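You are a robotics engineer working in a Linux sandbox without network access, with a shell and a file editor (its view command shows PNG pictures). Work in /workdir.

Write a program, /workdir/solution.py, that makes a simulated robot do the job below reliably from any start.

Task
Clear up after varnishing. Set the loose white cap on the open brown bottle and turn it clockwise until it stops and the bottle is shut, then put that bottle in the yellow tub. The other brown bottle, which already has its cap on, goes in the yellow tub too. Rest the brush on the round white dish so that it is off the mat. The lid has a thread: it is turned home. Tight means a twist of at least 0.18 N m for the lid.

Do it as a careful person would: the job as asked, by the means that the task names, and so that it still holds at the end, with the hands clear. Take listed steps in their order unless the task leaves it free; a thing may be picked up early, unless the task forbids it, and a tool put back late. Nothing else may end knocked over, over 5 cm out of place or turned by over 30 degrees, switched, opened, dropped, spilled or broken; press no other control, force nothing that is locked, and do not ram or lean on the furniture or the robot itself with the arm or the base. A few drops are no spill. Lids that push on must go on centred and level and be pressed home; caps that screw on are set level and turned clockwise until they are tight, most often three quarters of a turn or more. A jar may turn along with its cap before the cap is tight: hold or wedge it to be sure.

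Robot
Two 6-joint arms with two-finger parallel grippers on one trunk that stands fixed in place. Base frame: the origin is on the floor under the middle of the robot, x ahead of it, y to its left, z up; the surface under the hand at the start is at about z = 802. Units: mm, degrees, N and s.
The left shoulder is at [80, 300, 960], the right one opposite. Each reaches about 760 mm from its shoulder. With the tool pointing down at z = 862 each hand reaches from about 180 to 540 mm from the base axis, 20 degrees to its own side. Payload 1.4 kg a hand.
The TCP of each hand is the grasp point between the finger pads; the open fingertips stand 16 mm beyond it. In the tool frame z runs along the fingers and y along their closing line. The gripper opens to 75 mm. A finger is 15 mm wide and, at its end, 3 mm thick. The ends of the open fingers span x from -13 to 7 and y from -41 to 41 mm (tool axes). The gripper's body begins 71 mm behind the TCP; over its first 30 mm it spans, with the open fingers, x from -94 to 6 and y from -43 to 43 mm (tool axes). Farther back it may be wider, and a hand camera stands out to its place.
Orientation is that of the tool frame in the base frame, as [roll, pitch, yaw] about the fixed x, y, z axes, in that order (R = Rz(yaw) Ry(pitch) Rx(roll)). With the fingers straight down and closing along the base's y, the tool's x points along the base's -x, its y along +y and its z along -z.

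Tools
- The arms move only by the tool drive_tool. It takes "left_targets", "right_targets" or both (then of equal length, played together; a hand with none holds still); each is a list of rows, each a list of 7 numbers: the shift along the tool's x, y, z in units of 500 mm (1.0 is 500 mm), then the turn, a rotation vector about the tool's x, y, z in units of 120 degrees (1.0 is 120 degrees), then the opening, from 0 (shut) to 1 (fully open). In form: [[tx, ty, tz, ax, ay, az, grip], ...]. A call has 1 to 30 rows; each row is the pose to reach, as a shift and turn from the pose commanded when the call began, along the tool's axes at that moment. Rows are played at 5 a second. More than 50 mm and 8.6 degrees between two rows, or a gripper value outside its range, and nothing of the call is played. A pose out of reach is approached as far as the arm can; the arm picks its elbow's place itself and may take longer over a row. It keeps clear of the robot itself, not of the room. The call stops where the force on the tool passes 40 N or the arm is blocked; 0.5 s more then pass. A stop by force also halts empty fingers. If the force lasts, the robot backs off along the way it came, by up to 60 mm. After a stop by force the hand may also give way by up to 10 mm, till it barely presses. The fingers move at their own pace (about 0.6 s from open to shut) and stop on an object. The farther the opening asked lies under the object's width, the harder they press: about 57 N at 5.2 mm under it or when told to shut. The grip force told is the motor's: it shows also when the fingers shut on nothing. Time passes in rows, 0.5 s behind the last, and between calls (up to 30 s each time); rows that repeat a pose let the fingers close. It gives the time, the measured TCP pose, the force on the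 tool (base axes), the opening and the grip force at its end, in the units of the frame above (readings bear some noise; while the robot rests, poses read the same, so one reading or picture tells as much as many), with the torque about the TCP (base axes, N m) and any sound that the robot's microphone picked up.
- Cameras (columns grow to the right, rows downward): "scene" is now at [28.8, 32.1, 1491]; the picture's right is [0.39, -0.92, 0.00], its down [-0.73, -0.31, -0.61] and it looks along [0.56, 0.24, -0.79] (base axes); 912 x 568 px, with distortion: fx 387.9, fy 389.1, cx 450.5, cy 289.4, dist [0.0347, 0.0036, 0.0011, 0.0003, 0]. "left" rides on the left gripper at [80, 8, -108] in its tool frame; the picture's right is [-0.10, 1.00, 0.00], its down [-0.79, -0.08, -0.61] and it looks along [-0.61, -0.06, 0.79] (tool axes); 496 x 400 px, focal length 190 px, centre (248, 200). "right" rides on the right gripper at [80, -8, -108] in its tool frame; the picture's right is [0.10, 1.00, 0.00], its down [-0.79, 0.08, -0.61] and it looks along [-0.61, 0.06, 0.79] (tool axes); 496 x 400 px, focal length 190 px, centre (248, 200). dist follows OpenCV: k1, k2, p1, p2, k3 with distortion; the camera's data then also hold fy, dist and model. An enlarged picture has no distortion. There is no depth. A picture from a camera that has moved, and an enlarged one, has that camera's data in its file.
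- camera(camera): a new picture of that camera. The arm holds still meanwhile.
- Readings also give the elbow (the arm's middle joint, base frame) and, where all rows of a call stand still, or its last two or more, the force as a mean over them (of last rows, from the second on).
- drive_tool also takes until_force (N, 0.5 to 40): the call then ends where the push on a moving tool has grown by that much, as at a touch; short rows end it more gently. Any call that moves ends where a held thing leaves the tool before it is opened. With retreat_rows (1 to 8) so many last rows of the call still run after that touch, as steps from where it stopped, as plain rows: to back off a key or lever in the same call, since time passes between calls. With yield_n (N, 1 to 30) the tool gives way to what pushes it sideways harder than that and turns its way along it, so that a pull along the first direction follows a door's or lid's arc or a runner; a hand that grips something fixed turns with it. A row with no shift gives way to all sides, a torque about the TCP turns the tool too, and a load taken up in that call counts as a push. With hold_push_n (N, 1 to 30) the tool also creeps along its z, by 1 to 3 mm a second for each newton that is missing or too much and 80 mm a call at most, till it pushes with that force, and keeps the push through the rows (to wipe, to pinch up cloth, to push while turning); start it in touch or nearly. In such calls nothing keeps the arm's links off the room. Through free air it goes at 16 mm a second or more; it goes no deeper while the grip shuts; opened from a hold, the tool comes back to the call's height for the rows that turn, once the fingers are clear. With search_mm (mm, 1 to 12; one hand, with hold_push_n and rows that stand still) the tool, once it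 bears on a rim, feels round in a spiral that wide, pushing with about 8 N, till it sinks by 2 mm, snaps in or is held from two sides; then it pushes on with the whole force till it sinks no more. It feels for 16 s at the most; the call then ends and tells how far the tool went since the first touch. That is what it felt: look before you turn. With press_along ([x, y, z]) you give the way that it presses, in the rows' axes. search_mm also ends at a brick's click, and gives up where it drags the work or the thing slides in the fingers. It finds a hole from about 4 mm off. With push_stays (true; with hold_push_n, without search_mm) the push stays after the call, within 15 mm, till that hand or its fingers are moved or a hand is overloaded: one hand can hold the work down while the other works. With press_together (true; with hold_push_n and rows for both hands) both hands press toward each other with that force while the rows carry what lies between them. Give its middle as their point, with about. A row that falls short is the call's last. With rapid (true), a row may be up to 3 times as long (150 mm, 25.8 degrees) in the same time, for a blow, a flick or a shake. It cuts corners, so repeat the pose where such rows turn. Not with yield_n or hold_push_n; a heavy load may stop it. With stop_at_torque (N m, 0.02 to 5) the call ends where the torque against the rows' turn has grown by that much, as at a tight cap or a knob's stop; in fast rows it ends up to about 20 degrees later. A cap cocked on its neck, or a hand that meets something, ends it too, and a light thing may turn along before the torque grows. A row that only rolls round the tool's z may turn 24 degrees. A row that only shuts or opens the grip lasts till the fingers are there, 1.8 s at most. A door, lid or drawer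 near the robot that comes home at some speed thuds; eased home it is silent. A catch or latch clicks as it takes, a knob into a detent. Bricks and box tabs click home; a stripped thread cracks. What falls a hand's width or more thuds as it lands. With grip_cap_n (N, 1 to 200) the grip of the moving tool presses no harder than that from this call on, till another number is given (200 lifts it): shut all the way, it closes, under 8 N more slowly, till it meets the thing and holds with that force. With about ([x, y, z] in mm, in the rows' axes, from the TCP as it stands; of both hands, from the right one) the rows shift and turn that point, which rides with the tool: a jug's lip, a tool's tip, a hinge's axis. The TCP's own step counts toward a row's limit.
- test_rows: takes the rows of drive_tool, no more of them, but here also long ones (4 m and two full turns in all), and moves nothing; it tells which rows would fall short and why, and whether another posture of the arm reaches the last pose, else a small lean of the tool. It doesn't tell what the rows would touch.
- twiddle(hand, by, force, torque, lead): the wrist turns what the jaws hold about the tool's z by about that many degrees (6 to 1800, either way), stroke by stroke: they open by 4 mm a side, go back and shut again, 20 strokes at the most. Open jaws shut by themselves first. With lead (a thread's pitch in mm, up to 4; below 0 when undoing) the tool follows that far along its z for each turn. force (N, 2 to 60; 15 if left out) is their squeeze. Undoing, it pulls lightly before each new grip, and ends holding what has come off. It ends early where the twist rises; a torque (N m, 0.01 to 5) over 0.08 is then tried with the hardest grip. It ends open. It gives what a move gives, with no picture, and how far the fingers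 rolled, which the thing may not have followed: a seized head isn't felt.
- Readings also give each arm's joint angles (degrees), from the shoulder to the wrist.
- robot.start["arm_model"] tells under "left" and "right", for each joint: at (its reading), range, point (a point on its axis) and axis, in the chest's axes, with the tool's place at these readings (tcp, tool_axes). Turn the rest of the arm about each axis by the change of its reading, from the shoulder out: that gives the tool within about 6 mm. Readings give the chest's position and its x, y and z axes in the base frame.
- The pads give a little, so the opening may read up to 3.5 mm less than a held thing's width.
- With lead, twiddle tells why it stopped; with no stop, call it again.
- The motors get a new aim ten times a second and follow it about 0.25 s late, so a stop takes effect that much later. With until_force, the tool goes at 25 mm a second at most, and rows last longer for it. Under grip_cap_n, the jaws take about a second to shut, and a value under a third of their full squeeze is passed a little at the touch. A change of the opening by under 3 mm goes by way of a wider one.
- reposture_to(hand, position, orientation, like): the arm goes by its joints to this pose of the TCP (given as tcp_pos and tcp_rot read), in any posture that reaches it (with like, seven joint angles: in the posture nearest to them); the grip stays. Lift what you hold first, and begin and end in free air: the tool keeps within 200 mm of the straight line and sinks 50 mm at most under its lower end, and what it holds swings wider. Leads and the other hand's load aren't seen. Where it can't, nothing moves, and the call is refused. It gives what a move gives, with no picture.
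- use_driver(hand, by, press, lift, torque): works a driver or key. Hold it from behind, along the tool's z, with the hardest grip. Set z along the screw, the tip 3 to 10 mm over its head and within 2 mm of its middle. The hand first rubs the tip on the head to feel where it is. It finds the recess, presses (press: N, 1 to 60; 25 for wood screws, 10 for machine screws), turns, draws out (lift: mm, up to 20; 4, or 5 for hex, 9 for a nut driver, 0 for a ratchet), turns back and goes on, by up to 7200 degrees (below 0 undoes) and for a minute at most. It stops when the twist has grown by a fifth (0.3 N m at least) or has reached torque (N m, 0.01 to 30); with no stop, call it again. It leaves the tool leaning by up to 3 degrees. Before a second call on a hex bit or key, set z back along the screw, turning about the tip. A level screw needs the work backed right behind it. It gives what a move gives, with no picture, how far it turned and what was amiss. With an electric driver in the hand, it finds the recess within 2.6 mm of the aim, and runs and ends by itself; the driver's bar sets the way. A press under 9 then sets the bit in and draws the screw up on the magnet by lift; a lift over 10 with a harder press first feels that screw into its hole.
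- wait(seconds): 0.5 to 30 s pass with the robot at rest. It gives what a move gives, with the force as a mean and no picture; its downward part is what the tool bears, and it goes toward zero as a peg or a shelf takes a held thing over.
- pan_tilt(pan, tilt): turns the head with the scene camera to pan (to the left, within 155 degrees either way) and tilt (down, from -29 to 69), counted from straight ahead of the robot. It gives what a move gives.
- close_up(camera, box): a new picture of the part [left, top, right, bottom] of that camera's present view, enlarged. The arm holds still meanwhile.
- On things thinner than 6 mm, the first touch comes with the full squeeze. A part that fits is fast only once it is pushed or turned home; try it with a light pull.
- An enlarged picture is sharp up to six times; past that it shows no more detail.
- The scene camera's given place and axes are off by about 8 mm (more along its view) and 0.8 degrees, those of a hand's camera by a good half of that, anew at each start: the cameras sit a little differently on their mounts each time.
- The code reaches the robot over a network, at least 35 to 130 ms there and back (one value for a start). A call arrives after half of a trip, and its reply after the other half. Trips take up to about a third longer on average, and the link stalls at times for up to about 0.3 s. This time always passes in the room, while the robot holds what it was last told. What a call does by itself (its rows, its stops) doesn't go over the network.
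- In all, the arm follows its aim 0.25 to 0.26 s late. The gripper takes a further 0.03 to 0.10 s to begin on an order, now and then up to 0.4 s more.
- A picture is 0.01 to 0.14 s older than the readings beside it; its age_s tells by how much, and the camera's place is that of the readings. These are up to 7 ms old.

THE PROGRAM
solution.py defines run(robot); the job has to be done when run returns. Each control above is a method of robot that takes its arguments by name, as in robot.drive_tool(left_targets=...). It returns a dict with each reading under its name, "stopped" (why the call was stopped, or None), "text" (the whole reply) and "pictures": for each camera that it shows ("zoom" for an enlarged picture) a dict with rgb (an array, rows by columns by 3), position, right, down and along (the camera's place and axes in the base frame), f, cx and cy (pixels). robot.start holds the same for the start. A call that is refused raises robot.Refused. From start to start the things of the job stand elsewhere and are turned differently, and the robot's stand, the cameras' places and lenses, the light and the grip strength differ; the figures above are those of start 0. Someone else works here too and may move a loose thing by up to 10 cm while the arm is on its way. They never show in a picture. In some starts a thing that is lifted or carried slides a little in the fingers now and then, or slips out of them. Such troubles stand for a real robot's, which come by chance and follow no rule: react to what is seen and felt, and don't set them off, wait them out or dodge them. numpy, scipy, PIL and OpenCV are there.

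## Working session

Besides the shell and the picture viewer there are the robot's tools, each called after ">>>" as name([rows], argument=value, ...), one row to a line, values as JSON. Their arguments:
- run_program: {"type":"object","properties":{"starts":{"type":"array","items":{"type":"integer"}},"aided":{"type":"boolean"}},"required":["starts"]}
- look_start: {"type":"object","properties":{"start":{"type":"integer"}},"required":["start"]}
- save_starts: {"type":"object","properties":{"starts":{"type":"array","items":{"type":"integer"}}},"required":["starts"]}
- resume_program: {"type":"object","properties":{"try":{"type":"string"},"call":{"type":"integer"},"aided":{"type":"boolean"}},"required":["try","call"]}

Start 0 reads:
clock: 0.0
left_tcp_pos: [396.8, 299.4, 884.7]
left_tcp_rot: [179.6, 0.0, 179.4]
left_wrist_force: [-0.7, 0.8, -0.9]
left_wrist_torque: [0.03, 0.02, 0.0]
left_finger_gap: 75.3
left_gripper_force: 0.1
left_joint angles: [0.3, 26.7, 0.0, 93.4, 59.9, 90.4, -0.3]
left_elbow: [198.5, 298.0, 1197.7]
right_tcp_pos: [396.1, -302.5, 884.1]
right_tcp_rot: [-179.6, -0.2, -179.8]
right_wrist_force: [-0.6, 0.1, 0.2]
right_wrist_torque: [-0.03, 0.03, 0.0]
right_finger_gap: 75.1
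right_gripper_force: 0.1
right_joint angles: [-0.2, 26.8, 0.0, 93.4, 60.0, 90.4, -0.3]
right_elbow: [198.6, -298.3, 1196.3]
chest position: [0.1, 0.0, 960.0]
chest axes: [[1.0, 0.0, 0.0], [0.0, 1.0, 0.0], [0.0, 0.0, 1.0]]
head pan, tilt: [23.3, 52.2]
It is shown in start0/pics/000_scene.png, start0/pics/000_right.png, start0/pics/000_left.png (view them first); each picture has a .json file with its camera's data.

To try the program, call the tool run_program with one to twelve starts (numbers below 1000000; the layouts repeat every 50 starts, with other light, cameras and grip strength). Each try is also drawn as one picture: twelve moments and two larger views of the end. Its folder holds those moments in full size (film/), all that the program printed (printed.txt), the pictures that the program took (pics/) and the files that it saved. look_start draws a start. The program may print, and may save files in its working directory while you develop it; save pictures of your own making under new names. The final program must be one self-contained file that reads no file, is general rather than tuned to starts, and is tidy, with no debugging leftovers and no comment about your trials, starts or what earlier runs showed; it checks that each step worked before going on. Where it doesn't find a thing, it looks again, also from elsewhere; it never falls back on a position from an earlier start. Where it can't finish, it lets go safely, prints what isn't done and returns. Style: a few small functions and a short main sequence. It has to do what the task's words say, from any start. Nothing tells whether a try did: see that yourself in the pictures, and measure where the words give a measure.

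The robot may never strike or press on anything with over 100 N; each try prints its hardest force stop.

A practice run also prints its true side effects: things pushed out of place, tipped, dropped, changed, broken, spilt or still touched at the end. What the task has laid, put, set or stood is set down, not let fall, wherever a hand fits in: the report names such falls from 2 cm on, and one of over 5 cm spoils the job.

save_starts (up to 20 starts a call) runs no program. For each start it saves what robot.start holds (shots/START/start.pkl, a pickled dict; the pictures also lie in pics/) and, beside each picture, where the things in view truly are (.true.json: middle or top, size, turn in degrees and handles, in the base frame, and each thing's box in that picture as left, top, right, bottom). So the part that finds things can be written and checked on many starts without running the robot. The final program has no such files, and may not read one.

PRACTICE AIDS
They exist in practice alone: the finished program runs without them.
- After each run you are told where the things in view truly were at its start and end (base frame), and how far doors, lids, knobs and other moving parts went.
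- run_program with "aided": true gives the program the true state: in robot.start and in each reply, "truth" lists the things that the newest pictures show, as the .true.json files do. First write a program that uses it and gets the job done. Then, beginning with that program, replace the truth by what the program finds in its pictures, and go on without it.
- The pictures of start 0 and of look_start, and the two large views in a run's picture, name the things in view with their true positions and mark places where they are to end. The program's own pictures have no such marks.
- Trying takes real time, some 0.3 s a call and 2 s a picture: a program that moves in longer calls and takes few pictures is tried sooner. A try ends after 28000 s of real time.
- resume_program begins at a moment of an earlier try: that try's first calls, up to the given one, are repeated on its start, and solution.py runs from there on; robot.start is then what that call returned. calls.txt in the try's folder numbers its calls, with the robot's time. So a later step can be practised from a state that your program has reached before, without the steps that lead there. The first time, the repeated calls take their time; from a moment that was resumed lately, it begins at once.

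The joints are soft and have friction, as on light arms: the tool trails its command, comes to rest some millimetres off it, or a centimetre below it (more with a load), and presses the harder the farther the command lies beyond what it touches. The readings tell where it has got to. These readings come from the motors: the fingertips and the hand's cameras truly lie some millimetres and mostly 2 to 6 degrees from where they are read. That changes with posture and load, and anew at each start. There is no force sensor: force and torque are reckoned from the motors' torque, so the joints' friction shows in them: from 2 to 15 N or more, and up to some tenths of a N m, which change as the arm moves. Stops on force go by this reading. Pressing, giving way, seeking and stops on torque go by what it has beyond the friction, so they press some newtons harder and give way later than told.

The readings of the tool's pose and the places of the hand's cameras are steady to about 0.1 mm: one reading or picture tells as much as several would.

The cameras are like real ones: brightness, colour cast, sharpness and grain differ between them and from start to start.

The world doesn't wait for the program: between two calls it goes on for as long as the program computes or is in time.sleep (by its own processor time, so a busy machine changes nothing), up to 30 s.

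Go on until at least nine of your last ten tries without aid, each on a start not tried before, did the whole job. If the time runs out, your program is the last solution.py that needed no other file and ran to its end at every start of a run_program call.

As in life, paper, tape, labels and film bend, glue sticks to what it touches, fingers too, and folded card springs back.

```bash
cd /workdir; ls -laR . | head -50; nproc; free -g; python3 -c "import sys, cv2, numpy, scipy; print(sys.version, cv2.__version__, numpy.__version__, scipy.__version__)"; cat start0/pics/*.json
```

```text
.:
total 16
drwxr-xr-x  4 agent agent 4096 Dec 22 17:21 .
drwxr-xr-x 22 root  root  4096 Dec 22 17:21 ..
drwxr-xr-x  2 agent agent 4096 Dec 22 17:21 pics
drwxr-xr-x  3 agent agent 4096 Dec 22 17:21 start0

./pics:
total 8
drwxr-xr-x 2 agent agent 4096 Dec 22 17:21 .
drwxr-xr-x 4 agent agent 4096 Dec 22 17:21 ..

./start0:
total 12
drwxr-xr-x 3 agent agent 4096 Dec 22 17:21 .
drwxr-xr-x 4 agent agent 4096 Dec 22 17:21 ..
drwxr-xr-x 2 agent agent 4096 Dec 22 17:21 pics

./start0/pics:
total 1176
drwxr-xr-x 2 agent agent   4096 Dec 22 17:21 .
drwxr-xr-x 3 agent agent   4096 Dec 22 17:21 ..
-rw-r--r-- 1 agent agent    196 Jan  1  1970 000_left.json
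-rw-r--r-- 1 agent agent 250530 Jan  1  1970 000_left.png
-rw-r--r-- 1 agent agent    195 Jan  1  1970 000_right.json
-rw-r--r-- 1 agent agent 250514 Jan  1  1970 000_right.png
-rw-r--r-- 1 agent agent    271 Jan  1  1970 000_scene.json
-rw-r--r-- 1 agent agent 673303 Jan  1  1970 000_scene.png
2
               total        used        free      shared  buff/cache   available
Mem:               3           0           3           0           0           3
Swap:              0           0           0
3.13.15 (main, Aug  5 2026, 12:25:43) [GCC 15.3.0] 4.12.0 2.3.5 1.16.1
{"position": [317.4, 306.5, 991.9], "right": [0.1082, 0.9941, 0.0081], "down": [0.7846, -0.0904, 0.6133], "along": [0.6104, -0.0599, -0.7898], "f": 189.6, "cx": 248.0, "cy": 200.0, "age_s": 0.044}{"position": [316.3, -310.0, 991.8], "right": [-0.1004, 0.9949, -0.0055], "down": [0.7881, 0.0828, 0.61], "along": [0.6074, 0.0569, -0.7923], "f": 189.6, "cx": 248.0, "cy": 200.0, "age_s": 0.037}{"position": [28.8, 32.1, 1491.0], "right": [0.3948, -0.9188, 0.0], "down": [-0.7255, -0.3117, -0.6135], "along": [0.5637, 0.2422, -0.7897], "f": 387.9, "cx": 450.5, "cy": 289.4, "fy": 389.1, "dist": [0.0347, 0.0036, 0.0011, 0.0003, 0], "model": "radial", "age_s": 0.017}
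```

View /workdir/start0/pics/000_scene.png

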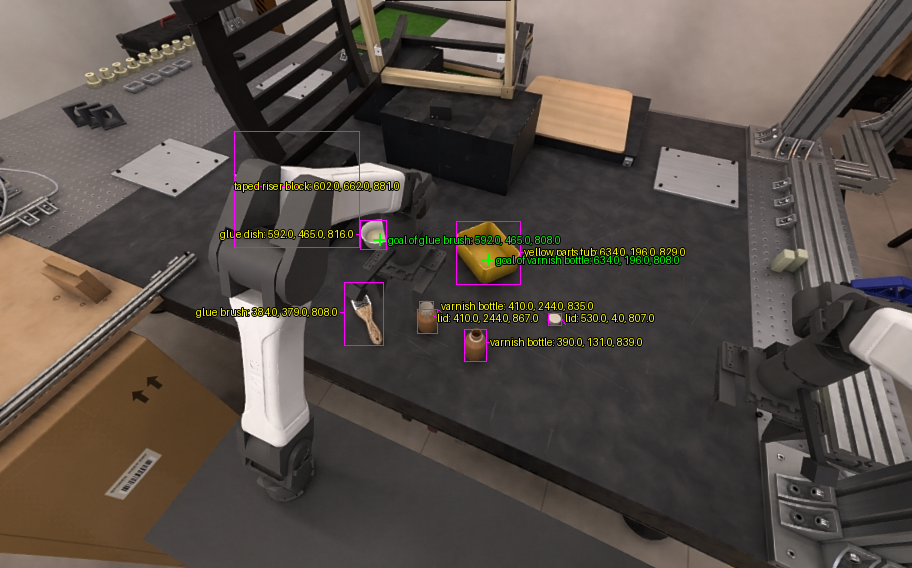

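View /workdir/start0/pics/000_right.png

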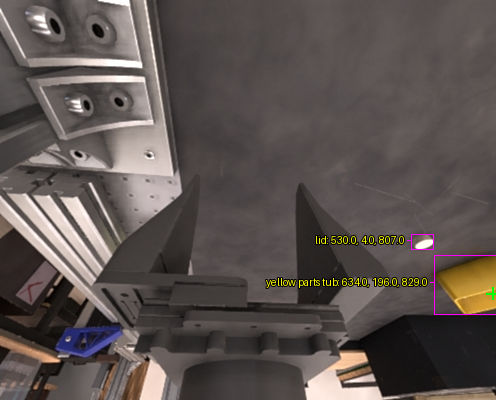

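View /workdir/start0/pics/000_left.png

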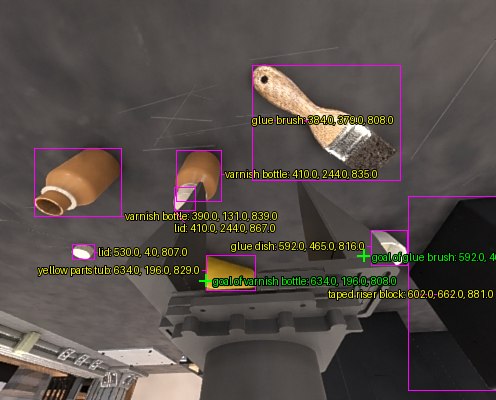

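>>> save_starts(starts=[0,1,2,3,4,5,6,7,8,9,10,11,12,13,14,15,16,17,18,19])

```text
shots/0: start.pkl, pics/000_scene.true.json, pics/000_right.true.json, pics/000_left.true.json
shots/1: start.pkl, pics/000_scene.true.json, pics/000_right.true.json, pics/000_left.true.json
shots/2: start.pkl, pics/000_scene.true.json, pics/000_right.true.json, pics/000_left.true.json
shots/3: start.pkl, pics/000_scene.true.json, pics/000_right.true.json, pics/000_left.true.json
shots/4: start.pkl, pics/000_scene.true.json, pics/000_right.true.json, pics/000_left.true.json
shots/5: start.pkl, pics/000_scene.true.json, pics/000_right.true.json, pics/000_left.true.json
shots/6: start.pkl, pics/000_scene.true.json, pics/000_right.true.json, pics/000_left.true.json
shots/7: start.pkl, pics/000_scene.true.json, pics/000_right.true.json, pics/000_left.true.json
shots/8: start.pkl, pics/000_scene.true.json, pics/000_right.true.json, pics/000_left.true.json
shots/9: start.pkl, pics/000_scene.true.json, pics/000_right.true.json, pics/000_left.true.json
shots/10: start.pkl, pics/000_scene.true.json, pics/000_right.true.json, pics/000_left.true.json
shots/11: start.pkl, pics/000_scene.true.json, pics/000_right.true.json, pics/000_left.true.json
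shots/12: start.pkl, pics/000_scene.true.json, pics/000_right.true.json, pics/000_left.true.json
shots/13: start.pkl, pics/000_scene.true.json, pics/000_right.true.json, pics/000_left.true.json
shots/14: start.pkl, pics/000_scene.true.json, pics/000_right.true.json, pics/000_left.true.json
shots/15: start.pkl, pics/000_scene.true.json, pics/000_right.true.json, pics/000_left.true.json
shots/16: start.pkl, pics/000_scene.true.json, pics/000_right.true.json, pics/000_left.true.json
shots/17: start.pkl, pics/000_scene.true.json, pics/000_right.true.json, pics/000_left.true.json
shots/18: start.pkl, pics/000_scene.true.json, pics/000_right.true.json, pics/000_left.true.json
shots/19: start.pkl, pics/000_scene.true.json, pics/000_right.true.json, pics/000_left.true.json
```

```bash
cd /workdir; ls -R shots/0; cat shots/0/pics/000_scene.true.json; echo; python3 -c "
import pickle, pprint
s=pickle.load(open('shots/0/start.pkl','rb'))
for k,v in s.items():
    if k=='pictures':
        for c,p in v.items():
            print(c,{a:(b if a!='rgb' else b.shape) for a,b in p.items()})
    else:
        print(k); pprint.pprint(v)
"
```

```text
shots/0:
pics
start.pkl

shots/0/pics:
000_left.json
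000_left.png
000_left.true.json
000_right.json
000_right.png
000_right.true.json
000_scene.json
000_scene.png
000_scene.true.json
{"time_s": 0.0, "things": [{"name": "varnish bottle", "centre": [390.0, 131.0, 839.0], "size": [40.0, 40.0, 76.0], "yaw": 77.0, "tilt": 0, "foot_top_z": [801.0, 877.0], "box": [464, 329, 486, 361]}, {"name": "yellow parts tub", "centre": [634.0, 196.0, 829.0], "size": [130.0, 100.0, 55.0], "yaw": 53.0, "tilt": 0, "foot_top_z": [801.0, 856.0], "box": [456, 221, 520, 284]}, {"name": "varnish bottle", "centre": [410.0, 244.0, 835.0], "size": [40.0, 40.0, 68.0], "yaw": -90.0, "tilt": 0, "foot_top_z": [801.0, 869.0], "box": [417, 309, 437, 333]}, {"name": "glue brush", "centre": [384.0, 379.0, 808.0], "size": [165.0, 38.0, 12.0], "yaw": 50.0, "tilt": 0, "foot_top_z": [801.0, 814.0], "handles": [[353.0, 342.0, 807.0]], "box": [344, 282, 383, 345]}, {"name": "glue dish", "centre": [592.0, 465.0, 816.0], "size": [84.0, 82.0, 29.0], "yaw": 127.0, "tilt": 0, "foot_top_z": [801.0, 830.0], "box": [360, 220, 386, 249]}, {"name": "lid", "centre": [410.0, 244.0, 867.0], "size": [26.0, 26.0, 11.0], "yaw": -90.0, "tilt": 0, "foot_top_z": [862.0, 873.0], "box": [419, 301, 433, 315]}, {"name": "lid", "centre": [530.0, 4.0, 807.0], "size": [26.0, 26.0, 11.0], "yaw": -90.0, "tilt": 0, "foot_top_z": [801.0, 812.0], "box": [548, 313, 561, 325]}, {"name": "taped riser block", "centre": [602.0, 662.0, 881.0], "size": [200.0, 185.0, 160.0], "yaw": -90.0, "tilt": 0, "foot_top_z": [801.0, 961.0], "box": [234, 131, 359, 247]}]}
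stopped
None
text
('clock: 0.0\n'
 'left_tcp_pos: [396.8, 299.4, 884.7]\n'
 'left_tcp_rot: [179.6, 0.0, 179.4]\n'
 'left_wrist_force: [-0.7, 0.8, -0.9]\n'
 'left_wrist_torque: [0.03, 0.02, 0.0]\n'
 'left_finger_gap: 75.3\n'
 'left_gripper_force: 0.1\n'
 'left_joint angles: [0.3, 26.7, 0.0, 93.4, 59.9, 90.4, -0.3]\n'
 'left_elbow: [198.5, 298.0, 1197.7]\n'
 'right_tcp_pos: [396.1, -302.5, 884.1]\n'
 'right_tcp_rot: [-179.6, -0.2, -179.8]\n'
 'right_wrist_force: [-0.6, 0.1, 0.2]\n'
 'right_wrist_torque: [-0.03, 0.03, 0.0]\n'
 'right_finger_gap: 75.1\n'
 'right_gripper_force: 0.1\n'
 'right_joint angles: [-0.2, 26.8, 0.0, 93.4, 60.0, 90.4, -0.3]\n'
 'right_elbow: [198.6, -298.3, 1196.3]\n'
 'chest position: [0.1, 0.0, 960.0]\n'
 'chest axes: [[1.0, 0.0, 0.0], [0.0, 1.0, 0.0], [0.0, 0.0, 1.0]]\n'
 'head pan, tilt: [23.3, 52.2]')
clock
0.0
left_tcp_pos
[396.8, 299.4, 884.7]
left_tcp_rot
[179.6, 0.0, 179.4]
left_wrist_force
[-0.7, 0.8, -0.9]
left_wrist_torque
[0.03, 0.02, 0.0]
left_finger_gap
75.3
left_gripper_force
0.1
left_joint angles
[0.3, 26.7, 0.0, 93.4, 59.9, 90.4, -0.3]
left_elbow
[198.5, 298.0, 1197.7]
right_tcp_pos
[396.1, -302.5, 884.1]
right_tcp_rot
[-179.6, -0.2, -179.8]
right_wrist_force
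[-0.6, 0.1, 0.2]
right_wrist_torque
[-0.03, 0.03, 0.0]
right_finger_gap
75.1
right_gripper_force
0.1
right_joint angles
[-0.2, 26.8, 0.0, 93.4, 60.0, 90.4, -0.3]
right_elbow
[198.6, -298.3, 1196.3]
chest position
[0.1, 0.0, 960.0]
chest axes
[[1.0, 0.0, 0.0], [0.0, 1.0, 0.0], [0.0, 0.0, 1.0]]
head pan, tilt
[23.3, 52.2]
scene {'position': array([  28.8,   32.1, 1491. ]), 'right': array([ 0.3948, -0.9188,  0.    ]), 'down': array([-0.7255, -0.3117, -0.6135]), 'along': array([ 0.5637,  0.2422, -0.7897]), 'f': 387.9, 'cx': 450.5, 'cy': 289.4, 'fy': 389.1, 'dist': array([0.0347, 0.0036, 0.0011, 0.0003, 0.    ]), 'model': 'radial', 'age_s': 0.017, 'rgb': (568, 912, 3)}
right {'position': array([ 316.3, -310. ,  991.8]), 'right': array([-0.1004,  0.9949, -0.0055]), 'down': array([0.7881, 0.0828, 0.61  ]), 'along': array([ 0.6074,  0.0569, -0.7923]), 'f': 189.6, 'cx': 248.0, 'cy': 200.0, 'age_s': 0.037, 'rgb': (400, 496, 3)}
left {'position': array([317.4, 306.5, 991.9]), 'right': array([0.1082, 0.9941, 0.0081]), 'down': array([ 0.7846, -0.0904,  0.6133]), 'along': array([ 0.6104, -0.0599, -0.7898]), 'f': 189.6, 'cx': 248.0, 'cy': 200.0, 'age_s': 0.044, 'rgb': (400, 496, 3)}
arm_model
{'left': {'at': [0.32, 26.71, 0.0, 93.37, 59.88, 90.4, -0.3],
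          'axis': [[0.0, 0.0, -1.0],
                   [0.0057, 1.0, 0.0],
                   [0.0, 0.0, 0.0],
                   [0.0057, 1.0, 0.0],
                   [0.0057, 1.0, 0.0],
                   [1.0, -0.0057, 0.0006],
                   [-0.0006, -0.0069, 1.0]],
          'point': [[60.0, 300.0, -40.9],
                    [80.0, 299.9, 0.0],
                    [80.0, 299.9, 0.0],
                    [198.7, 299.2, 235.8],
                    [440.7, 297.8, 164.9],
                    [480.3, 297.6, 91.0],
                    [440.8, 298.1, 55.6]],
          'range': [[-148.0, 173.0],
                    [-88.0, 118.0],
                    [0.0, 0.0],
                    [2.0, 175.0],
                    [-88.0, 88.0],
                    [2.0, 178.0],
                    [-118.0, 118.0]],
          'slides': [False, False, False, False, False, False, False],
          'tcp': [396.9, 299.5, -75.4],
          'tool_axes': [[-0.9999, 0.0109, -0.0006],
                        [0.0109, 0.9999, 0.0069],
                        [0.0006, 0.0069, -1.0]]},
 'right': {'at': [-0.17, 26.82, 0.0, 93.38, 60.0, 90.41, -0.33],
           'axis': [[0.0, 0.0, 1.0],
                    [0.003, 1.0, 0.0],
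                    [0.0, 0.0, 0.0],
                    [0.003, 1.0, 0.0],
                    [0.003, 1.0, 0.0],
                    [-1.0, 0.003, 0.0035],
                    [-0.0035, -0.0071, -1.0]],
           'point': [[60.0, -300.0, -40.9],
                     [80.0, -300.0, 0.0],
                     [80.0, -300.0, 0.0],
                     [199.1, -300.4, 235.6],
                     [441.1, -301.1, 164.2],
                     [480.3, -301.3, 90.1],
                     [440.7, -301.4, 54.9]],
           'range': [[-148.0, 173.0],
                     [-88.0, 118.0],
                     [0.0, 0.0],
                     [2.0, 175.0],
                     [-88.0, 88.0],
                     [2.0, 178.0],
                     [-118.0, 118.0]],
           'slides': [False, False, False, False, False, False, False],
           'tcp': [396.2, -302.4, -75.9],
           'tool_axes': [[-1.0, -0.0027, 0.0036],
                         [-0.0027, 1.0, -0.0071],
                         [-0.0035, -0.0071, -1.0]]}}
```

>>> save_starts(starts=[20,21,22,23,24,25,26,27,28,29,30,31,32,33,34,35,36,37,38,39])

```text
shots/20: start.pkl, pics/000_scene.true.json, pics/000_right.true.json, pics/000_left.true.json
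shots/21: start.pkl, pics/000_scene.true.json, pics/000_right.true.json, pics/000_left.true.json
shots/22: start.pkl, pics/000_scene.true.json, pics/000_right.true.json, pics/000_left.true.json
shots/23: start.pkl, pics/000_scene.true.json, pics/000_right.true.json, pics/000_left.true.json
shots/24: start.pkl, pics/000_scene.true.json, pics/000_right.true.json, pics/000_left.true.json
shots/25: start.pkl, pics/000_scene.true.json, pics/000_right.true.json, pics/000_left.true.json
shots/26: start.pkl, pics/000_scene.true.json, pics/000_right.true.json, pics/000_left.true.json
shots/27: start.pkl, pics/000_scene.true.json, pics/000_right.true.json, pics/000_left.true.json
shots/28: start.pkl, pics/000_scene.true.json, pics/000_right.true.json, pics/000_left.true.json
shots/29: start.pkl, pics/000_scene.true.json, pics/000_right.true.json, pics/000_left.true.json
shots/30: start.pkl, pics/000_scene.true.json, pics/000_right.true.json, pics/000_left.true.json
shots/31: start.pkl, pics/000_scene.true.json, pics/000_right.true.json, pics/000_left.true.json
shots/32: start.pkl, pics/000_scene.true.json, pics/000_right.true.json, pics/000_left.true.json
shots/33: start.pkl, pics/000_scene.true.json, pics/000_right.true.json, pics/000_left.true.json
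shots/34: start.pkl, pics/000_scene.true.json, pics/000_right.true.json, pics/000_left.true.json
shots/35: start.pkl, pics/000_scene.true.json, pics/000_right.true.json, pics/000_left.true.json
shots/36: start.pkl, pics/000_scene.true.json, pics/000_right.true.json, pics/000_left.true.json
shots/37: start.pkl, pics/000_scene.true.json, pics/000_right.true.json, pics/000_left.true.json
shots/38: start.pkl, pics/000_scene.true.json, pics/000_right.true.json, pics/000_left.true.json
shots/39: start.pkl, pics/000_scene.true.json, pics/000_right.true.json, pics/000_left.true.json
```

```bash
cd /workdir; cat > summ.py <<'E'
import pickle, json, sys, os
for i in sorted(int(d) for d in os.listdir('shots')):
    s=pickle.load(open(f'shots/{i}/start.pkl','rb'))
    t=json.load(open(f'shots/{i}/pics/000_scene.true.json'))
    print(i, 'L',s['left_tcp_pos'],'R',s['right_tcp_pos'],'head',s['head pan, tilt'], 'chest', s['chest position'], s['pictures']['scene']['position'])
    for th in t['things']:
        print('    ',th['name'],th['centre'],th['size'],th['yaw'],th['tilt'],th['foot_top_z'],th.get('handles',''))
E
python3 summ.py | head -200
```

```text
0 L [396.8, 299.4, 884.7] R [396.1, -302.5, 884.1] head [23.3, 52.2] chest [0.1, 0.0, 960.0] [  28.8   32.1 1491. ]
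     varnish bottle [390.0, 131.0, 839.0] [40.0, 40.0, 76.0] 77.0 0 [801.0, 877.0] 
     yellow parts tub [634.0, 196.0, 829.0] [130.0, 100.0, 55.0] 53.0 0 [801.0, 856.0] 
     varnish bottle [410.0, 244.0, 835.0] [40.0, 40.0, 68.0] -90.0 0 [801.0, 869.0] 
     glue brush [384.0, 379.0, 808.0] [165.0, 38.0, 12.0] 50.0 0 [801.0, 814.0] [[353.0, 342.0, 807.0]]
     glue dish [592.0, 465.0, 816.0] [84.0, 82.0, 29.0] 127.0 0 [801.0, 830.0] 
     lid [410.0, 244.0, 867.0] [26.0, 26.0, 11.0] -90.0 0 [862.0, 873.0] 
     lid [530.0, 4.0, 807.0] [26.0, 26.0, 11.0] -90.0 0 [801.0, 812.0] 
     taped riser block [602.0, 662.0, 881.0] [200.0, 185.0, 160.0] -90.0 0 [801.0, 961.0] 
1 L [396.6, 299.6, 884.8] R [396.4, -302.9, 884.7] head [10.8, 43.9] chest [-0.0, -0.2, 960.0] [  46.5   17.6 1499.2]
     varnish bottle [527.0, -55.0, 839.0] [40.0, 40.0, 76.0] 125.0 0 [801.0, 877.0] 
     yellow parts tub [789.0, 136.0, 829.0] [130.0, 100.0, 55.0] -114.0 0 [801.0, 856.0] 
     varnish bottle [550.0, 30.0, 835.0] [40.0, 40.0, 68.0] -90.0 0 [801.0, 869.0] 
     glue brush [476.0, 218.0, 808.0] [165.0, 38.0, 12.0] 56.0 0 [801.0, 814.0] [[449.0, 178.0, 807.0]]
     glue dish [681.0, 307.0, 816.0] [84.0, 82.0, 29.0] 152.0 0 [801.0, 830.0] 
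     long spacer block [620.0, -486.0, 825.0] [20.0, 40.0, 50.0] -90.0 0 [800.0, 850.0] 
     lid [670.0, -210.0, 807.0] [26.0, 26.0, 11.0] -90.0 0 [801.0, 812.0] 
     lid [550.0, 30.0, 867.0] [26.0, 26.0, 11.0] -90.0 0 [862.0, 873.0] 
     taped riser block [652.0, 612.0, 881.0] [200.0, 185.0, 160.0] -90.0 0 [801.0, 961.0] 
2 L [399.1, 299.5, 885.9] R [398.2, -299.7, 884.5] head [14.4, 49.4] chest [-0.0, 0.0, 960.2] [  35.7   21.  1495. ]
     varnish bottle [457.0, -110.0, 839.0] [40.0, 40.0, 76.0] -72.0 0 [801.0, 877.0] 
     yellow parts tub [728.0, 36.0, 829.0] [130.0, 100.0, 55.0] 86.0 0 [801.0, 856.0] 
     varnish bottle [460.0, 86.0, 835.0] [40.0, 40.0, 68.0] -90.0 0 [801.0, 869.0] 
     glue brush [437.0, 229.0, 808.0] [165.0, 38.0, 12.0] -69.0 0 [801.0, 814.0] [[420.0, 274.0, 807.0]]
     glue dish [624.0, 237.0, 816.0] [84.0, 82.0, 29.0] -108.0 0 [801.0, 830.0] 
     lid [460.0, 86.0, 867.0] [26.0, 26.0, 11.0] -90.0 0 [862.0, 873.0] 
     lid [580.0, -154.0, 807.0] [26.0, 26.0, 11.0] -90.0 0 [801.0, 812.0] 
     long spacer block [620.0, -486.0, 825.0] [20.0, 40.0, 50.0] -90.0 0 [800.0, 850.0] 
     taped riser block [652.0, 612.0, 881.0] [200.0, 185.0, 160.0] -90.0 0 [801.0, 961.0] 
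3 L [398.1, 301.2, 885.4] R [396.7, -302.6, 884.3] head [9.7, 43.4] chest [-0.1, -0.0, 960.2] [  42.8   15.1 1504. ]
     varnish bottle [485.0, -122.0, 839.0] [40.0, 40.0, 76.0] 95.0 0 [801.0, 877.0] 
     yellow parts tub [703.0, 24.0, 829.0] [130.0, 100.0, 55.0] -68.0 0 [801.0, 856.0] 
     varnish bottle [491.0, -20.0, 835.0] [40.0, 40.0, 68.0] -90.0 0 [801.0, 869.0] 
     glue brush [503.0, 110.0, 808.0] [165.0, 38.0, 12.0] 120.0 0 [801.0, 814.0] [[527.0, 68.0, 807.0]]
     glue dish [714.0, 217.0, 816.0] [84.0, 82.0, 29.0] -67.0 0 [801.0, 830.0] 
     lid [611.0, -260.0, 807.0] [26.0, 26.0, 11.0] -90.0 0 [801.0, 812.0] 
     lid [491.0, -20.0, 867.0] [26.0, 26.0, 11.0] -90.0 0 [862.0, 873.0] 
     taped riser block [752.0, 562.0, 881.0] [200.0, 185.0, 160.0] -90.0 0 [801.0, 961.0] 
4 L [398.0, 297.3, 884.9] R [396.8, -299.9, 884.1] head [14.8, 61.3] chest [0.1, 0.1, 960.1] [  21.9   18.  1478.9]
     varnish bottle [450.0, 44.0, 839.0] [40.0, 40.0, 76.0] 18.0 0 [801.0, 877.0] 
     yellow parts tub [588.0, 73.0, 829.0] [130.0, 100.0, 55.0] 171.0 0 [801.0, 856.0] 
     varnish bottle [410.0, 116.0, 835.0] [40.0, 40.0, 68.0] -90.0 0 [801.0, 869.0] 
     glue brush [342.0, 218.0, 808.0] [165.0, 38.0, 12.0] -97.0 0 [801.0, 814.0] [[348.0, 266.0, 807.0]]
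     glue dish [660.0, 297.0, 816.0] [84.0, 82.0, 29.0] 70.0 0 [801.0, 830.0] 
     lid [410.0, 116.0, 867.0] [26.0, 26.0, 11.0] -90.0 0 [862.0, 873.0] 
     lid [530.0, -124.0, 807.0] [26.0, 26.0, 11.0] -90.0 0 [801.0, 812.0] 
     long spacer block [570.0, -486.0, 825.0] [20.0, 40.0, 50.0] -90.0 0 [800.0, 850.0] 
     taped riser block [602.0, 612.0, 881.0] [200.0, 185.0, 160.0] -90.0 0 [801.0, 961.0] 
     short stop block [585.0, 688.0, 980.0] [34.0, 40.0, 38.0] -110.0 0 [961.0, 999.0] 
5 L [394.1, 298.5, 888.1] R [396.7, -302.7, 884.2] head [9.1, 62.1] chest [0.1, -0.0, 960.0] [  22.3   10.9 1477.9]
     varnish bottle [326.0, -129.0, 839.0] [40.0, 40.0, 76.0] -63.0 0 [801.0, 877.0] 
     yellow parts tub [523.0, 69.0, 829.0] [130.0, 100.0, 55.0] -88.0 0 [801.0, 856.0] 
     varnish bottle [352.0, 30.0, 835.0] [40.0, 40.0, 68.0] -90.0 0 [801.0, 869.0] 
     glue brush [376.0, 226.0, 808.0] [165.0, 38.0, 12.0] -137.0 0 [801.0, 814.0] [[411.0, 259.0, 807.0]]
     glue dish [576.0, 272.0, 816.0] [84.0, 82.0, 29.0] -140.0 0 [801.0, 830.0] 
     lid [472.0, -210.0, 807.0] [26.0, 26.0, 11.0] -90.0 0 [801.0, 812.0] 
     long spacer block [570.0, -486.0, 825.0] [20.0, 40.0, 50.0] -90.0 0 [800.0, 850.0] 
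     lid [352.0, 30.0, 867.0] [26.0, 26.0, 11.0] -90.0 0 [862.0, 873.0] 
     taped riser block [602.0, 612.0, 881.0] [200.0, 185.0, 160.0] -90.0 0 [801.0, 961.0] 
     short stop block [585.0, 688.0, 980.0] [34.0, 40.0, 38.0] -110.0 0 [961.0, 999.0] 
6 L [398.3, 300.7, 885.7] R [398.2, -299.9, 884.2] head [14.1, 42.6] chest [0.0, -0.1, 960.0] [  42.2   22.1 1505.4]
     varnish bottle [537.0, -171.0, 839.0] [40.0, 40.0, 76.0] 17.0 0 [801.0, 877.0] 
     yellow parts tub [639.0, -25.0, 829.0] [130.0, 100.0, 55.0] 82.0 0 [801.0, 856.0] 
     varnish bottle [460.0, -49.0, 835.0] [40.0, 40.0, 68.0] -90.0 0 [801.0, 869.0] 
     glue brush [491.0, 121.0, 808.0] [165.0, 38.0, 12.0] -30.0 0 [801.0, 814.0] [[449.0, 145.0, 807.0]]
     glue dish [649.0, 232.0, 816.0] [84.0, 82.0, 29.0] 131.0 0 [801.0, 830.0] 
     lid [580.0, -289.0, 807.0] [26.0, 26.0, 11.0] -90.0 0 [801.0, 812.0] 
     lid [460.0, -49.0, 867.0] [26.0, 26.0, 11.0] -90.0 0 [862.0, 873.0] 
     long spacer block [620.0, -486.0, 825.0] [20.0, 40.0, 50.0] -90.0 0 [800.0, 850.0] 
     taped riser block [652.0, 612.0, 881.0] [200.0, 185.0, 160.0] -90.0 0 [801.0, 961.0] 
7 L [398.0, 300.5, 884.7] R [399.8, -301.1, 885.1] head [13.9, 49.3] chest [-0.0, 0.0, 960.1] [  36.    20.2 1495.1]
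     varnish bottle [448.0, -33.0, 839.0] [40.0, 40.0, 76.0] 72.0 0 [801.0, 877.0] 
     yellow parts tub [657.0, 57.0, 829.0] [130.0, 100.0, 55.0] 9.0 0 [801.0, 856.0] 
     varnish bottle [449.0, 30.0, 835.0] [40.0, 40.0, 68.0] -90.0 0 [801.0, 869.0] 
     glue brush [355.0, 203.0, 808.0] [165.0, 38.0, 12.0] -111.0 0 [801.0, 814.0] [[372.0, 248.0, 807.0]]
     glue dish [697.0, 232.0, 816.0] [84.0, 82.0, 29.0] -149.0 0 [801.0, 830.0] 
     lid [569.0, -210.0, 807.0] [26.0, 26.0, 11.0] -90.0 0 [801.0, 812.0] 
     long spacer block [570.0, -486.0, 825.0] [20.0, 40.0, 50.0] -90.0 0 [800.0, 850.0] 
     lid [449.0, 30.0, 867.0] [26.0, 26.0, 11.0] -90.0 0 [862.0, 873.0] 
     taped riser block [602.0, 612.0, 881.0] [200.0, 185.0, 160.0] -90.0 0 [801.0, 961.0] 
     short stop block [585.0, 688.0, 980.0] [34.0, 40.0, 38.0] -110.0 0 [961.0, 999.0] 
8 L [398.6, 300.6, 885.7] R [398.2, -300.8, 884.8] head [18.9, 42.8] chest [0.0, 0.2, 960.0] [  39.8   29.4 1505.1]
     varnish bottle [457.0, -69.0, 839.0] [40.0, 40.0, 76.0] 42.0 0 [801.0, 877.0] 
     yellow parts tub [649.0, 39.0, 829.0] [130.0, 100.0, 55.0] 148.0 0 [801.0, 856.0] 
     varnish bottle [410.0, 114.0, 835.0] [40.0, 40.0, 68.0] -90.0 0 [801.0, 869.0] 
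     glue brush [400.0, 346.0, 808.0] [165.0, 38.0, 12.0] -84.0 0 [801.0, 814.0] [[395.0, 394.0, 807.0]]
     glue dish [636.0, 366.0, 816.0] [84.0, 82.0, 29.0] 121.0 0 [801.0, 830.0] 
     lid [410.0, 114.0, 867.0] [26.0, 26.0, 11.0] -90.0 0 [862.0, 873.0] 
     lid [530.0, -126.0, 807.0] [26.0, 26.0, 11.0] -90.0 0 [801.0, 812.0] 
     long spacer block [570.0, -536.0, 825.0] [20.0, 40.0, 50.0] -90.0 0 [800.0, 850.0] 
     taped riser block [602.0, 562.0, 881.0] [200.0, 185.0, 160.0] -90.0 0 [801.0, 961.0] 
     short stop block [585.0, 638.0, 980.0] [34.0, 40.0, 38.0] -110.0 0 [961.0, 999.0] 
9 L [397.8, 297.4, 885.4] R [398.1, -297.0, 884.8] head [0.0, 47.4] chest [0.0, 0.1, 960.0] [  40.4    0.  1497.9]
     varnish bottle [445.0, -148.0, 839.0] [40.0, 40.0, 76.0] -42.0 0 [801.0, 877.0] 
     yellow parts tub [673.0, -70.0, 829.0] [130.0, 100.0, 55.0] 149.0 0 [801.0, 856.0] 
     varnish bottle [479.0, -20.0, 835.0] [40.0, 40.0, 68.0] -90.0 0 [801.0, 869.0] 
     glue brush [419.0, 175.0, 808.0] [165.0, 38.0, 12.0] -21.0 0 [801.0, 814.0] [[374.0, 192.0, 807.0]]
     glue dish [618.0, 250.0, 816.0] [84.0, 82.0, 29.0] 22.0 0 [801.0, 830.0] 
     lid [599.0, -260.0, 807.0] [26.0, 26.0, 11.0] -90.0 0 [801.0, 812.0] 
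     lid [479.0, -20.0, 867.0] [26.0, 26.0, 11.0] -90.0 0 [862.0, 873.0] 
     long spacer block [570.0, -536.0, 825.0] [20.0, 40.0, 50.0] -90.0 0 [800.0, 850.0] 
     taped riser block [602.0, 562.0, 881.0] [200.0, 185.0, 160.0] -90.0 0 [801.0, 961.0] 
     short stop block [585.0, 638.0, 980.0] [34.0, 40.0, 38.0] -110.0 0 [961.0, 999.0] 
10 L [399.3, 303.5, 889.0] R [398.1, -300.9, 884.2] head [1.1, 62.2] chest [0.0, -0.1, 960.0] [2.3000e+01 1.3000e+00 1.4778e+03]
     varnish bottle [442.0, -196.0, 839.0] [40.0, 40.0, 76.0] -106.0 0 [801.0, 877.0] 
     yellow parts tub [600.0, 37.0, 829.0] [130.0, 100.0, 55.0] 74.0 0 [801.0, 856.0] 
     varnish bottle [410.0, 25.0, 835.0] [40.0, 40.0, 68.0] -90.0 0 [801.0, 869.0] 
     glue brush [384.0, 201.0, 808.0] [165.0, 38.0, 12.0] -1.0 0 [801.0, 814.0] [[336.0, 202.0, 807.0]]
     glue dish [638.0, 200.0, 816.0] [84.0, 82.0, 29.0] 171.0 0 [801.0, 830.0] 
     lid [530.0, -215.0, 807.0] [26.0, 26.0, 11.0] -90.0 0 [801.0, 812.0] 
     lid [410.0, 25.0, 867.0] [26.0, 26.0, 11.0] -90.0 0 [862.0, 873.0] 
     long spacer block [570.0, -536.0, 825.0] [20.0, 40.0, 50.0] -90.0 0 [800.0, 850.0] 
     taped riser block [602.0, 562.0, 881.0] [200.0, 185.0, 160.0] -90.0 0 [801.0, 961.0] 
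     short stop block [585.0, 638.0, 980.0] [34.0, 40.0, 38.0] -110.0 0 [961.0, 999.0] 
11 L [397.1, 302.4, 885.0] R [397.5, -299.6, 884.3] head [17.5, 49.4] chest [-0.1, 0.0, 960.0] [  34.5   25.3 1495. ]
     varnish bottle [449.0, -213.0, 839.0] [40.0, 40.0, 76.0] 173.0 0 [801.0, 877.0] 
     yellow parts tub [714.0, -24.0, 829.0] [130.0, 100.0, 55.0] -81.0 0 [801.0, 856.0] 
     varnish bottle [510.0, 22.0, 835.0] [40.0, 40.0, 68.0] -90.0 0 [801.0, 869.0] 
     glue brush [470.0, 239.0, 808.0] [165.0, 38.0, 12.0] 9.0 0 [801.0, 814.0] [[422.0, 231.0, 807.0]]
     glue dish [621.0, 292.0, 816.0] [84.0, 82.0, 29.0] 159.0 0 [801.0, 830.0] 
     lid [630.0, -218.0, 807.0] [26.0, 26.0, 11.0] -90.0 0 [801.0, 812.0] 
     long spacer block [670.0, -386.0, 825.0] [20.0, 40.0, 50.0] -90.0 0 [800.0, 850.0] 
     lid [510.0, 22.0, 867.0] [26.0, 26.0, 11.0] -90.0 0 [862.0, 873.0] 
12 L [397.9, 300.7, 885.6] R [398.8, -297.7, 884.5] head [7.7, 48.1] chest [-0.1, -0.0, 960.1] [  38.9   11.4 1496.9]
     varnish bottle [520.0, -136.0, 839.0] [40.0, 40.0, 76.0] -159.0 0 [801.0, 877.0] 
     yellow parts tub [630.0, 62.0, 829.0] [130.0, 100.0, 55.0] 17.0 0 [801.0, 856.0] 
     varnish bottle [460.0, -3.0, 835.0] [40.0, 40.0, 68.0] -90.0 0 [801.0, 869.0] 
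     glue brush [382.0, 96.0, 808.0] [165.0, 38.0, 12.0] -83.0 0 [801.0, 814.0] [[376.0, 144.0, 807.0]]
     glue dish [654.0, 214.0, 816.0] [84.0, 82.0, 29.0] 131.0 0 [801.0, 830.0] 
     lid [580.0, -243.0, 807.0] [26.0, 26.0, 11.0] -90.0 0 [801.0, 812.0] 
     long spacer block [620.0, -486.0, 825.0] [20.0, 40.0, 50.0] -90.0 0 [800.0, 850.0] 
     lid [460.0, -3.0, 867.0] [26.0, 26.0, 11.0] -90.0 0 [862.0, 873.0] 
     taped riser block [652.0, 612.0, 881.0] [200.0, 185.0, 160.0] -90.0 0 [801.0, 961.0] 
13 L [395.4, 300.1, 886.0] R [396.9, -299.5, 884.1] head [25.9, 55.1] chest [-0.1, -0.1, 960.0] [  24.1   34.1 1486.9]
     varnish bottle [445.0, -68.0, 839.0] [40.0, 40.0, 76.0] -52.0 0 [801.0, 877.0] 
     yellow parts tub [703.0, 185.0, 829.0] [130.0, 100.0, 55.0] -62.0 0 [801.0, 856.0] 
     varnish bottle [515.0, 80.0, 835.0] [40.0, 40.0, 68.0] -90.0 0 [801.0, 869.0] 
     glue brush [419.0, 153.0, 808.0] [165.0, 38.0, 12.0] 69.0 0 [801.0, 814.0] [[402.0, 108.0, 807.0]]
     glue dish [626.0, 441.0, 816.0] [84.0, 82.0, 29.0] -122.0 0 [801.0, 830.0] 
     lid [515.0, 80.0, 867.0] [26.0, 26.0, 11.0] -90.0 0 [862.0, 873.0] 
     lid [635.0, -160.0, 807.0] [26.0, 26.0, 11.0] -90.0 0 [801.0, 812.0] 
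     taped riser block [602.0, 662.0, 881.0] [200.0, 185.0, 160.0] -90.0 0 [801.0, 961.0] 
14 L [399.0, 300.9, 886.9] R [317.4, -542.6, 891.7] head [9.2, 59.1] chest [-0.1, 0.2, 960.0] [  26.1   11.6 1481.6]
     varnish bottle [471.0, -218.0, 839.0] [40.0, 40.0, 76.0] 118.0 0 [801.0, 877.0] 
     yellow parts tub [725.0, -19.0, 829.0] [130.0, 100.0, 55.0] -91.0 0 [801.0, 856.0] 
     varnish bottle [460.0, 0.0, 835.0] [40.0, 40.0, 68.0] -90.0 0 [801.0, 869.0] 
     glue brush [389.0, 169.0, 808.0] [165.0, 38.0, 12.0] 171.0 0 [801.0, 814.0] [[437.0, 162.0, 807.0]]
     glue dish [573.0, 347.0, 816.0] [84.0, 82.0, 29.0] 164.0 0 [801.0, 830.0] 
     lid [460.0, 0.0, 867.0] [26.0, 26.0, 11.0] -90.0 0 [862.0, 873.0] 
     long spacer block [620.0, -336.0, 825.0] [20.0, 40.0, 50.0] -90.0 0 [800.0, 850.0] 
     lid [580.0, -240.0, 807.0] [26.0, 26.0, 11.0] -90.0 0 [801.0, 812.0] 
15 L [396.8, 302.5, 884.8] R [396.5, -301.2, 884.4] head [12.7, 50.0] chest [-0.0, 0.1, 959.9] [  35.7   18.4 1494.1]
     varnish bottle [452.0, -131.0, 839.0] [40.0, 40.0, 76.0] 38.0 0 [801.0, 877.0] 
     yellow parts tub [754.0, -10.0, 829.0] [130.0, 100.0, 55.0] -68.0 0 [801.0, 856.0] 
     varnish bottle [517.0, 30.0, 835.0] [40.0, 40.0, 68.0] -90.0 0 [801.0, 869.0] 
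     glue brush [448.0, 222.0, 808.0] [165.0, 38.0, 12.0] 2.0 0 [801.0, 814.0] [[400.0, 220.0, 807.0]]
     glue dish [610.0, 262.0, 816.0] [84.0, 82.0, 29.0] -133.0 0 [801.0, 830.0] 
     long spacer block [520.0, -486.0, 825.0] [20.0, 40.0, 50.0] -90.0 0 [800.0, 850.0] 
     lid [637.0, -210.0, 807.0] [26.0, 26.0, 11.0] -90.0 0 [801.0, 812.0] 
     lid [517.0, 30.0, 867.0] [26.0, 26.0, 11.0] -90.0 0 [862.0, 873.0] 
     taped riser block [552.0, 612.0, 881.0] [200.0, 185.0, 160.0] -90.0 0 [801.0, 961.0] 
16 L [399.2, 297.6, 885.2] R [396.0, -302.8, 884.5] head [42.2, 52.6] chest [0.1, -0.1, 959.9] [  13.9   54.3 1490.4]
     varnish bottle [426.0, -7.0, 839.0] [40.0, 40.0, 76.0] -126.0 0 [801.0, 877.0] 
     yellow parts tub [588.0, 95.0, 829.0] [130.0, 100.0, 55.0] -86.0 0 [801.0, 856.0] 
     varnish bottle [410.0, 213.0, 835.0] [40.0, 40.0, 68.0] -90.0 0 [801.0, 869.0] 
     glue brush [414.0, 466.0, 808.0] [165.0, 38.0, 12.0] 53.0 0 [801.0, 814.0] [[385.0, 427.0, 807.0]]
     glue dish [559.0, 375.0, 816.0] [84.0, 82.0, 29.0] -138.0 0 [801.0, 830.0] 
     lid [410.0, 213.0, 867.0] [26.0, 26.0, 11.0] -90.0 0 [862.0, 873.0] 
     long spacer block [570.0, -486.0, 825.0] [20.0, 40.0, 50.0] -90.0 0 [800.0, 850.0] 
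     lid [530.0, -27.0, 807.0] [26.0, 26.0, 11.0] -90.0 0 [801.0, 812.0] 
     taped riser block [602.0, 612.0, 881.0] [200.0, 185.0, 160.0] -90.0 0 [801.0, 961.0] 
     short stop block [585.0, 688.0, 980.0] [34.0, 40.0, 38.0] -110.0 0 [961.0, 999.0] 
17 L [398.4, 299.7, 886.4] R [398.5, -300.2, 885.3] head [-10.3, 47.7] chest [0.1, 0.1, 959.9] [  38.8  -15.4 1497.5]
     varnish bottle [418.0, -245.0, 839.0] [40.0, 40.0, 76.0] -111.0 0 [801.0, 877.0] 
     yellow parts tub [707.0, -10.0, 829.0] [130.0, 100.0, 55.0] 178.0 0 [801.0, 856.0] 
     varnish bottle [438.0, 30.0, 835.0] [40.0, 40.0, 68.0] -90.0 0 [801.0, 869.0] 
     glue brush [449.0, 195.0, 808.0] [165.0, 38.0, 12.0] -90.0 0 [801.0, 814.0] [[449.0, 243.0, 807.0]]
     glue dish [649.0, 214.0, 816.0] [84.0, 82.0, 29.0] -105.0 0 [801.0, 830.0] 
     lid [558.0, -210.0, 807.0] [26.0, 26.0, 11.0] -90.0 0 [801.0, 812.0] 
     lid [438.0, 30.0, 867.0] [26.0, 26.0, 11.0] -90.0 0 [862.0, 873.0] 
     long spacer block [670.0, -486.0, 825.0] [20.0, 40.0, 50.0] -90.0 0 [800.0, 850.0] 
     taped riser block [702.0, 612.0, 881.0] [200.0, 185.0, 160.0] -90.0 0 [801.0, 961.0] 
18 L [399.6, 299.5, 885.4] R [398.6, -302.2, 884.2] head [16.7, 54.3] chest [0.1, 0.1, 960.1] [  29.6   22.7 1488. ]
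     varnish bottle [411.0, 24.0, 839.0] [40.0, 40.0, 76.0] -1.0 0 [801.0, 877.0] 
     yellow parts tub [613.0, 61.0, 829.0] [130.0, 100.0, 55.0] 70.0 0 [801.0, 856.0] 
     varnish bottle [410.0, 146.0, 835.0] [40.0, 40.0, 68.0] -90.0 0 [801.0, 869.0] 
     glue brush [401.0, 258.0, 808.0] [165.0, 38.0, 12.0] -6.0 0 [801.0, 814.0] [[353.0, 263.0, 807.0]]
     glue dish [517.0, 349.0, 816.0] [84.0, 82.0, 29.0] -16.0 0 [801.0, 830.0] 
     lid [410.0, 146.0, 867.0] [26.0, 26.0, 11.0] -90.0 0 [862.0, 873.0] 
     lid [530.0, -94.0, 807.0] [26.0, 26.0, 11.0] -90.0 0 [801.0, 812.0] 
     long spacer block [570.0, -486.0, 825.0] [20.0, 40.0, 50.0] -90.0 0 [800.0, 850.0] 
     taped riser block [602.0, 612.0, 881.0] [200.0, 185.0, 160.0] -90.0 0 [801.0, 961.0] 
     short stop block [585.0, 688.0, 980.0] [34.0, 40.0, 38.0] -110.0 0 [961.0, 999.0] 
19 L [396.4, 300.3, 887.8] R [397.4, -300.6, 884.3] head [19.2, 60.0] chest [-0.1, -0.0, 960.0] [  21.9   23.7 1480.5]
     varnish bottle [457.0, -78.0, 839.0] [40.0, 40.0, 76.0] 8.0 0 [801.0, 877.0] 
     yellow parts tub [730.0, 20.0, 829.0] [130.0, 100.0, 55.0] 125.0 0 [801.0, 856.0] 
     varnish bottle [467.0, 80.0, 835.0] [40.0, 40.0, 68.0] -90.0 0 [801.0, 869.0] 
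     glue brush [410.0, 225.0, 808.0] [165.0, 38.0, 12.0] -162.0 0 [801.0, 814.0] [[456.0, 240.0, 807.0]]
     glue dish [678.0, 275.0, 816.0] [84.0, 82.0, 29.0] 89.0 0 [801.0, 830.0] 
     long spacer block [520.0, -436.0, 825.0] [20.0, 40.0, 50.0] -90.0 0 [800.0, 850.0] Traceback (most recent call last):
  File "/workdir/summ.py", line 7, in <module>
    print('    ',th['name'],th['centre'],th['size'],th['yaw'],th['tilt'],th['foot_top_z'],th.get('handles',''))
    ~~~~~^^^^^^^^^^^^^^^^^^^^^^^^^^^^^^^^^^^^^^^^^^^^^^^^^^^^^^^^^^^^^^^^^^^^^^^^^^^^^^^^^^^^^^^^^^^^^^^^^^^^^^
BrokenPipeError: [Errno 32] Broken pipe
```

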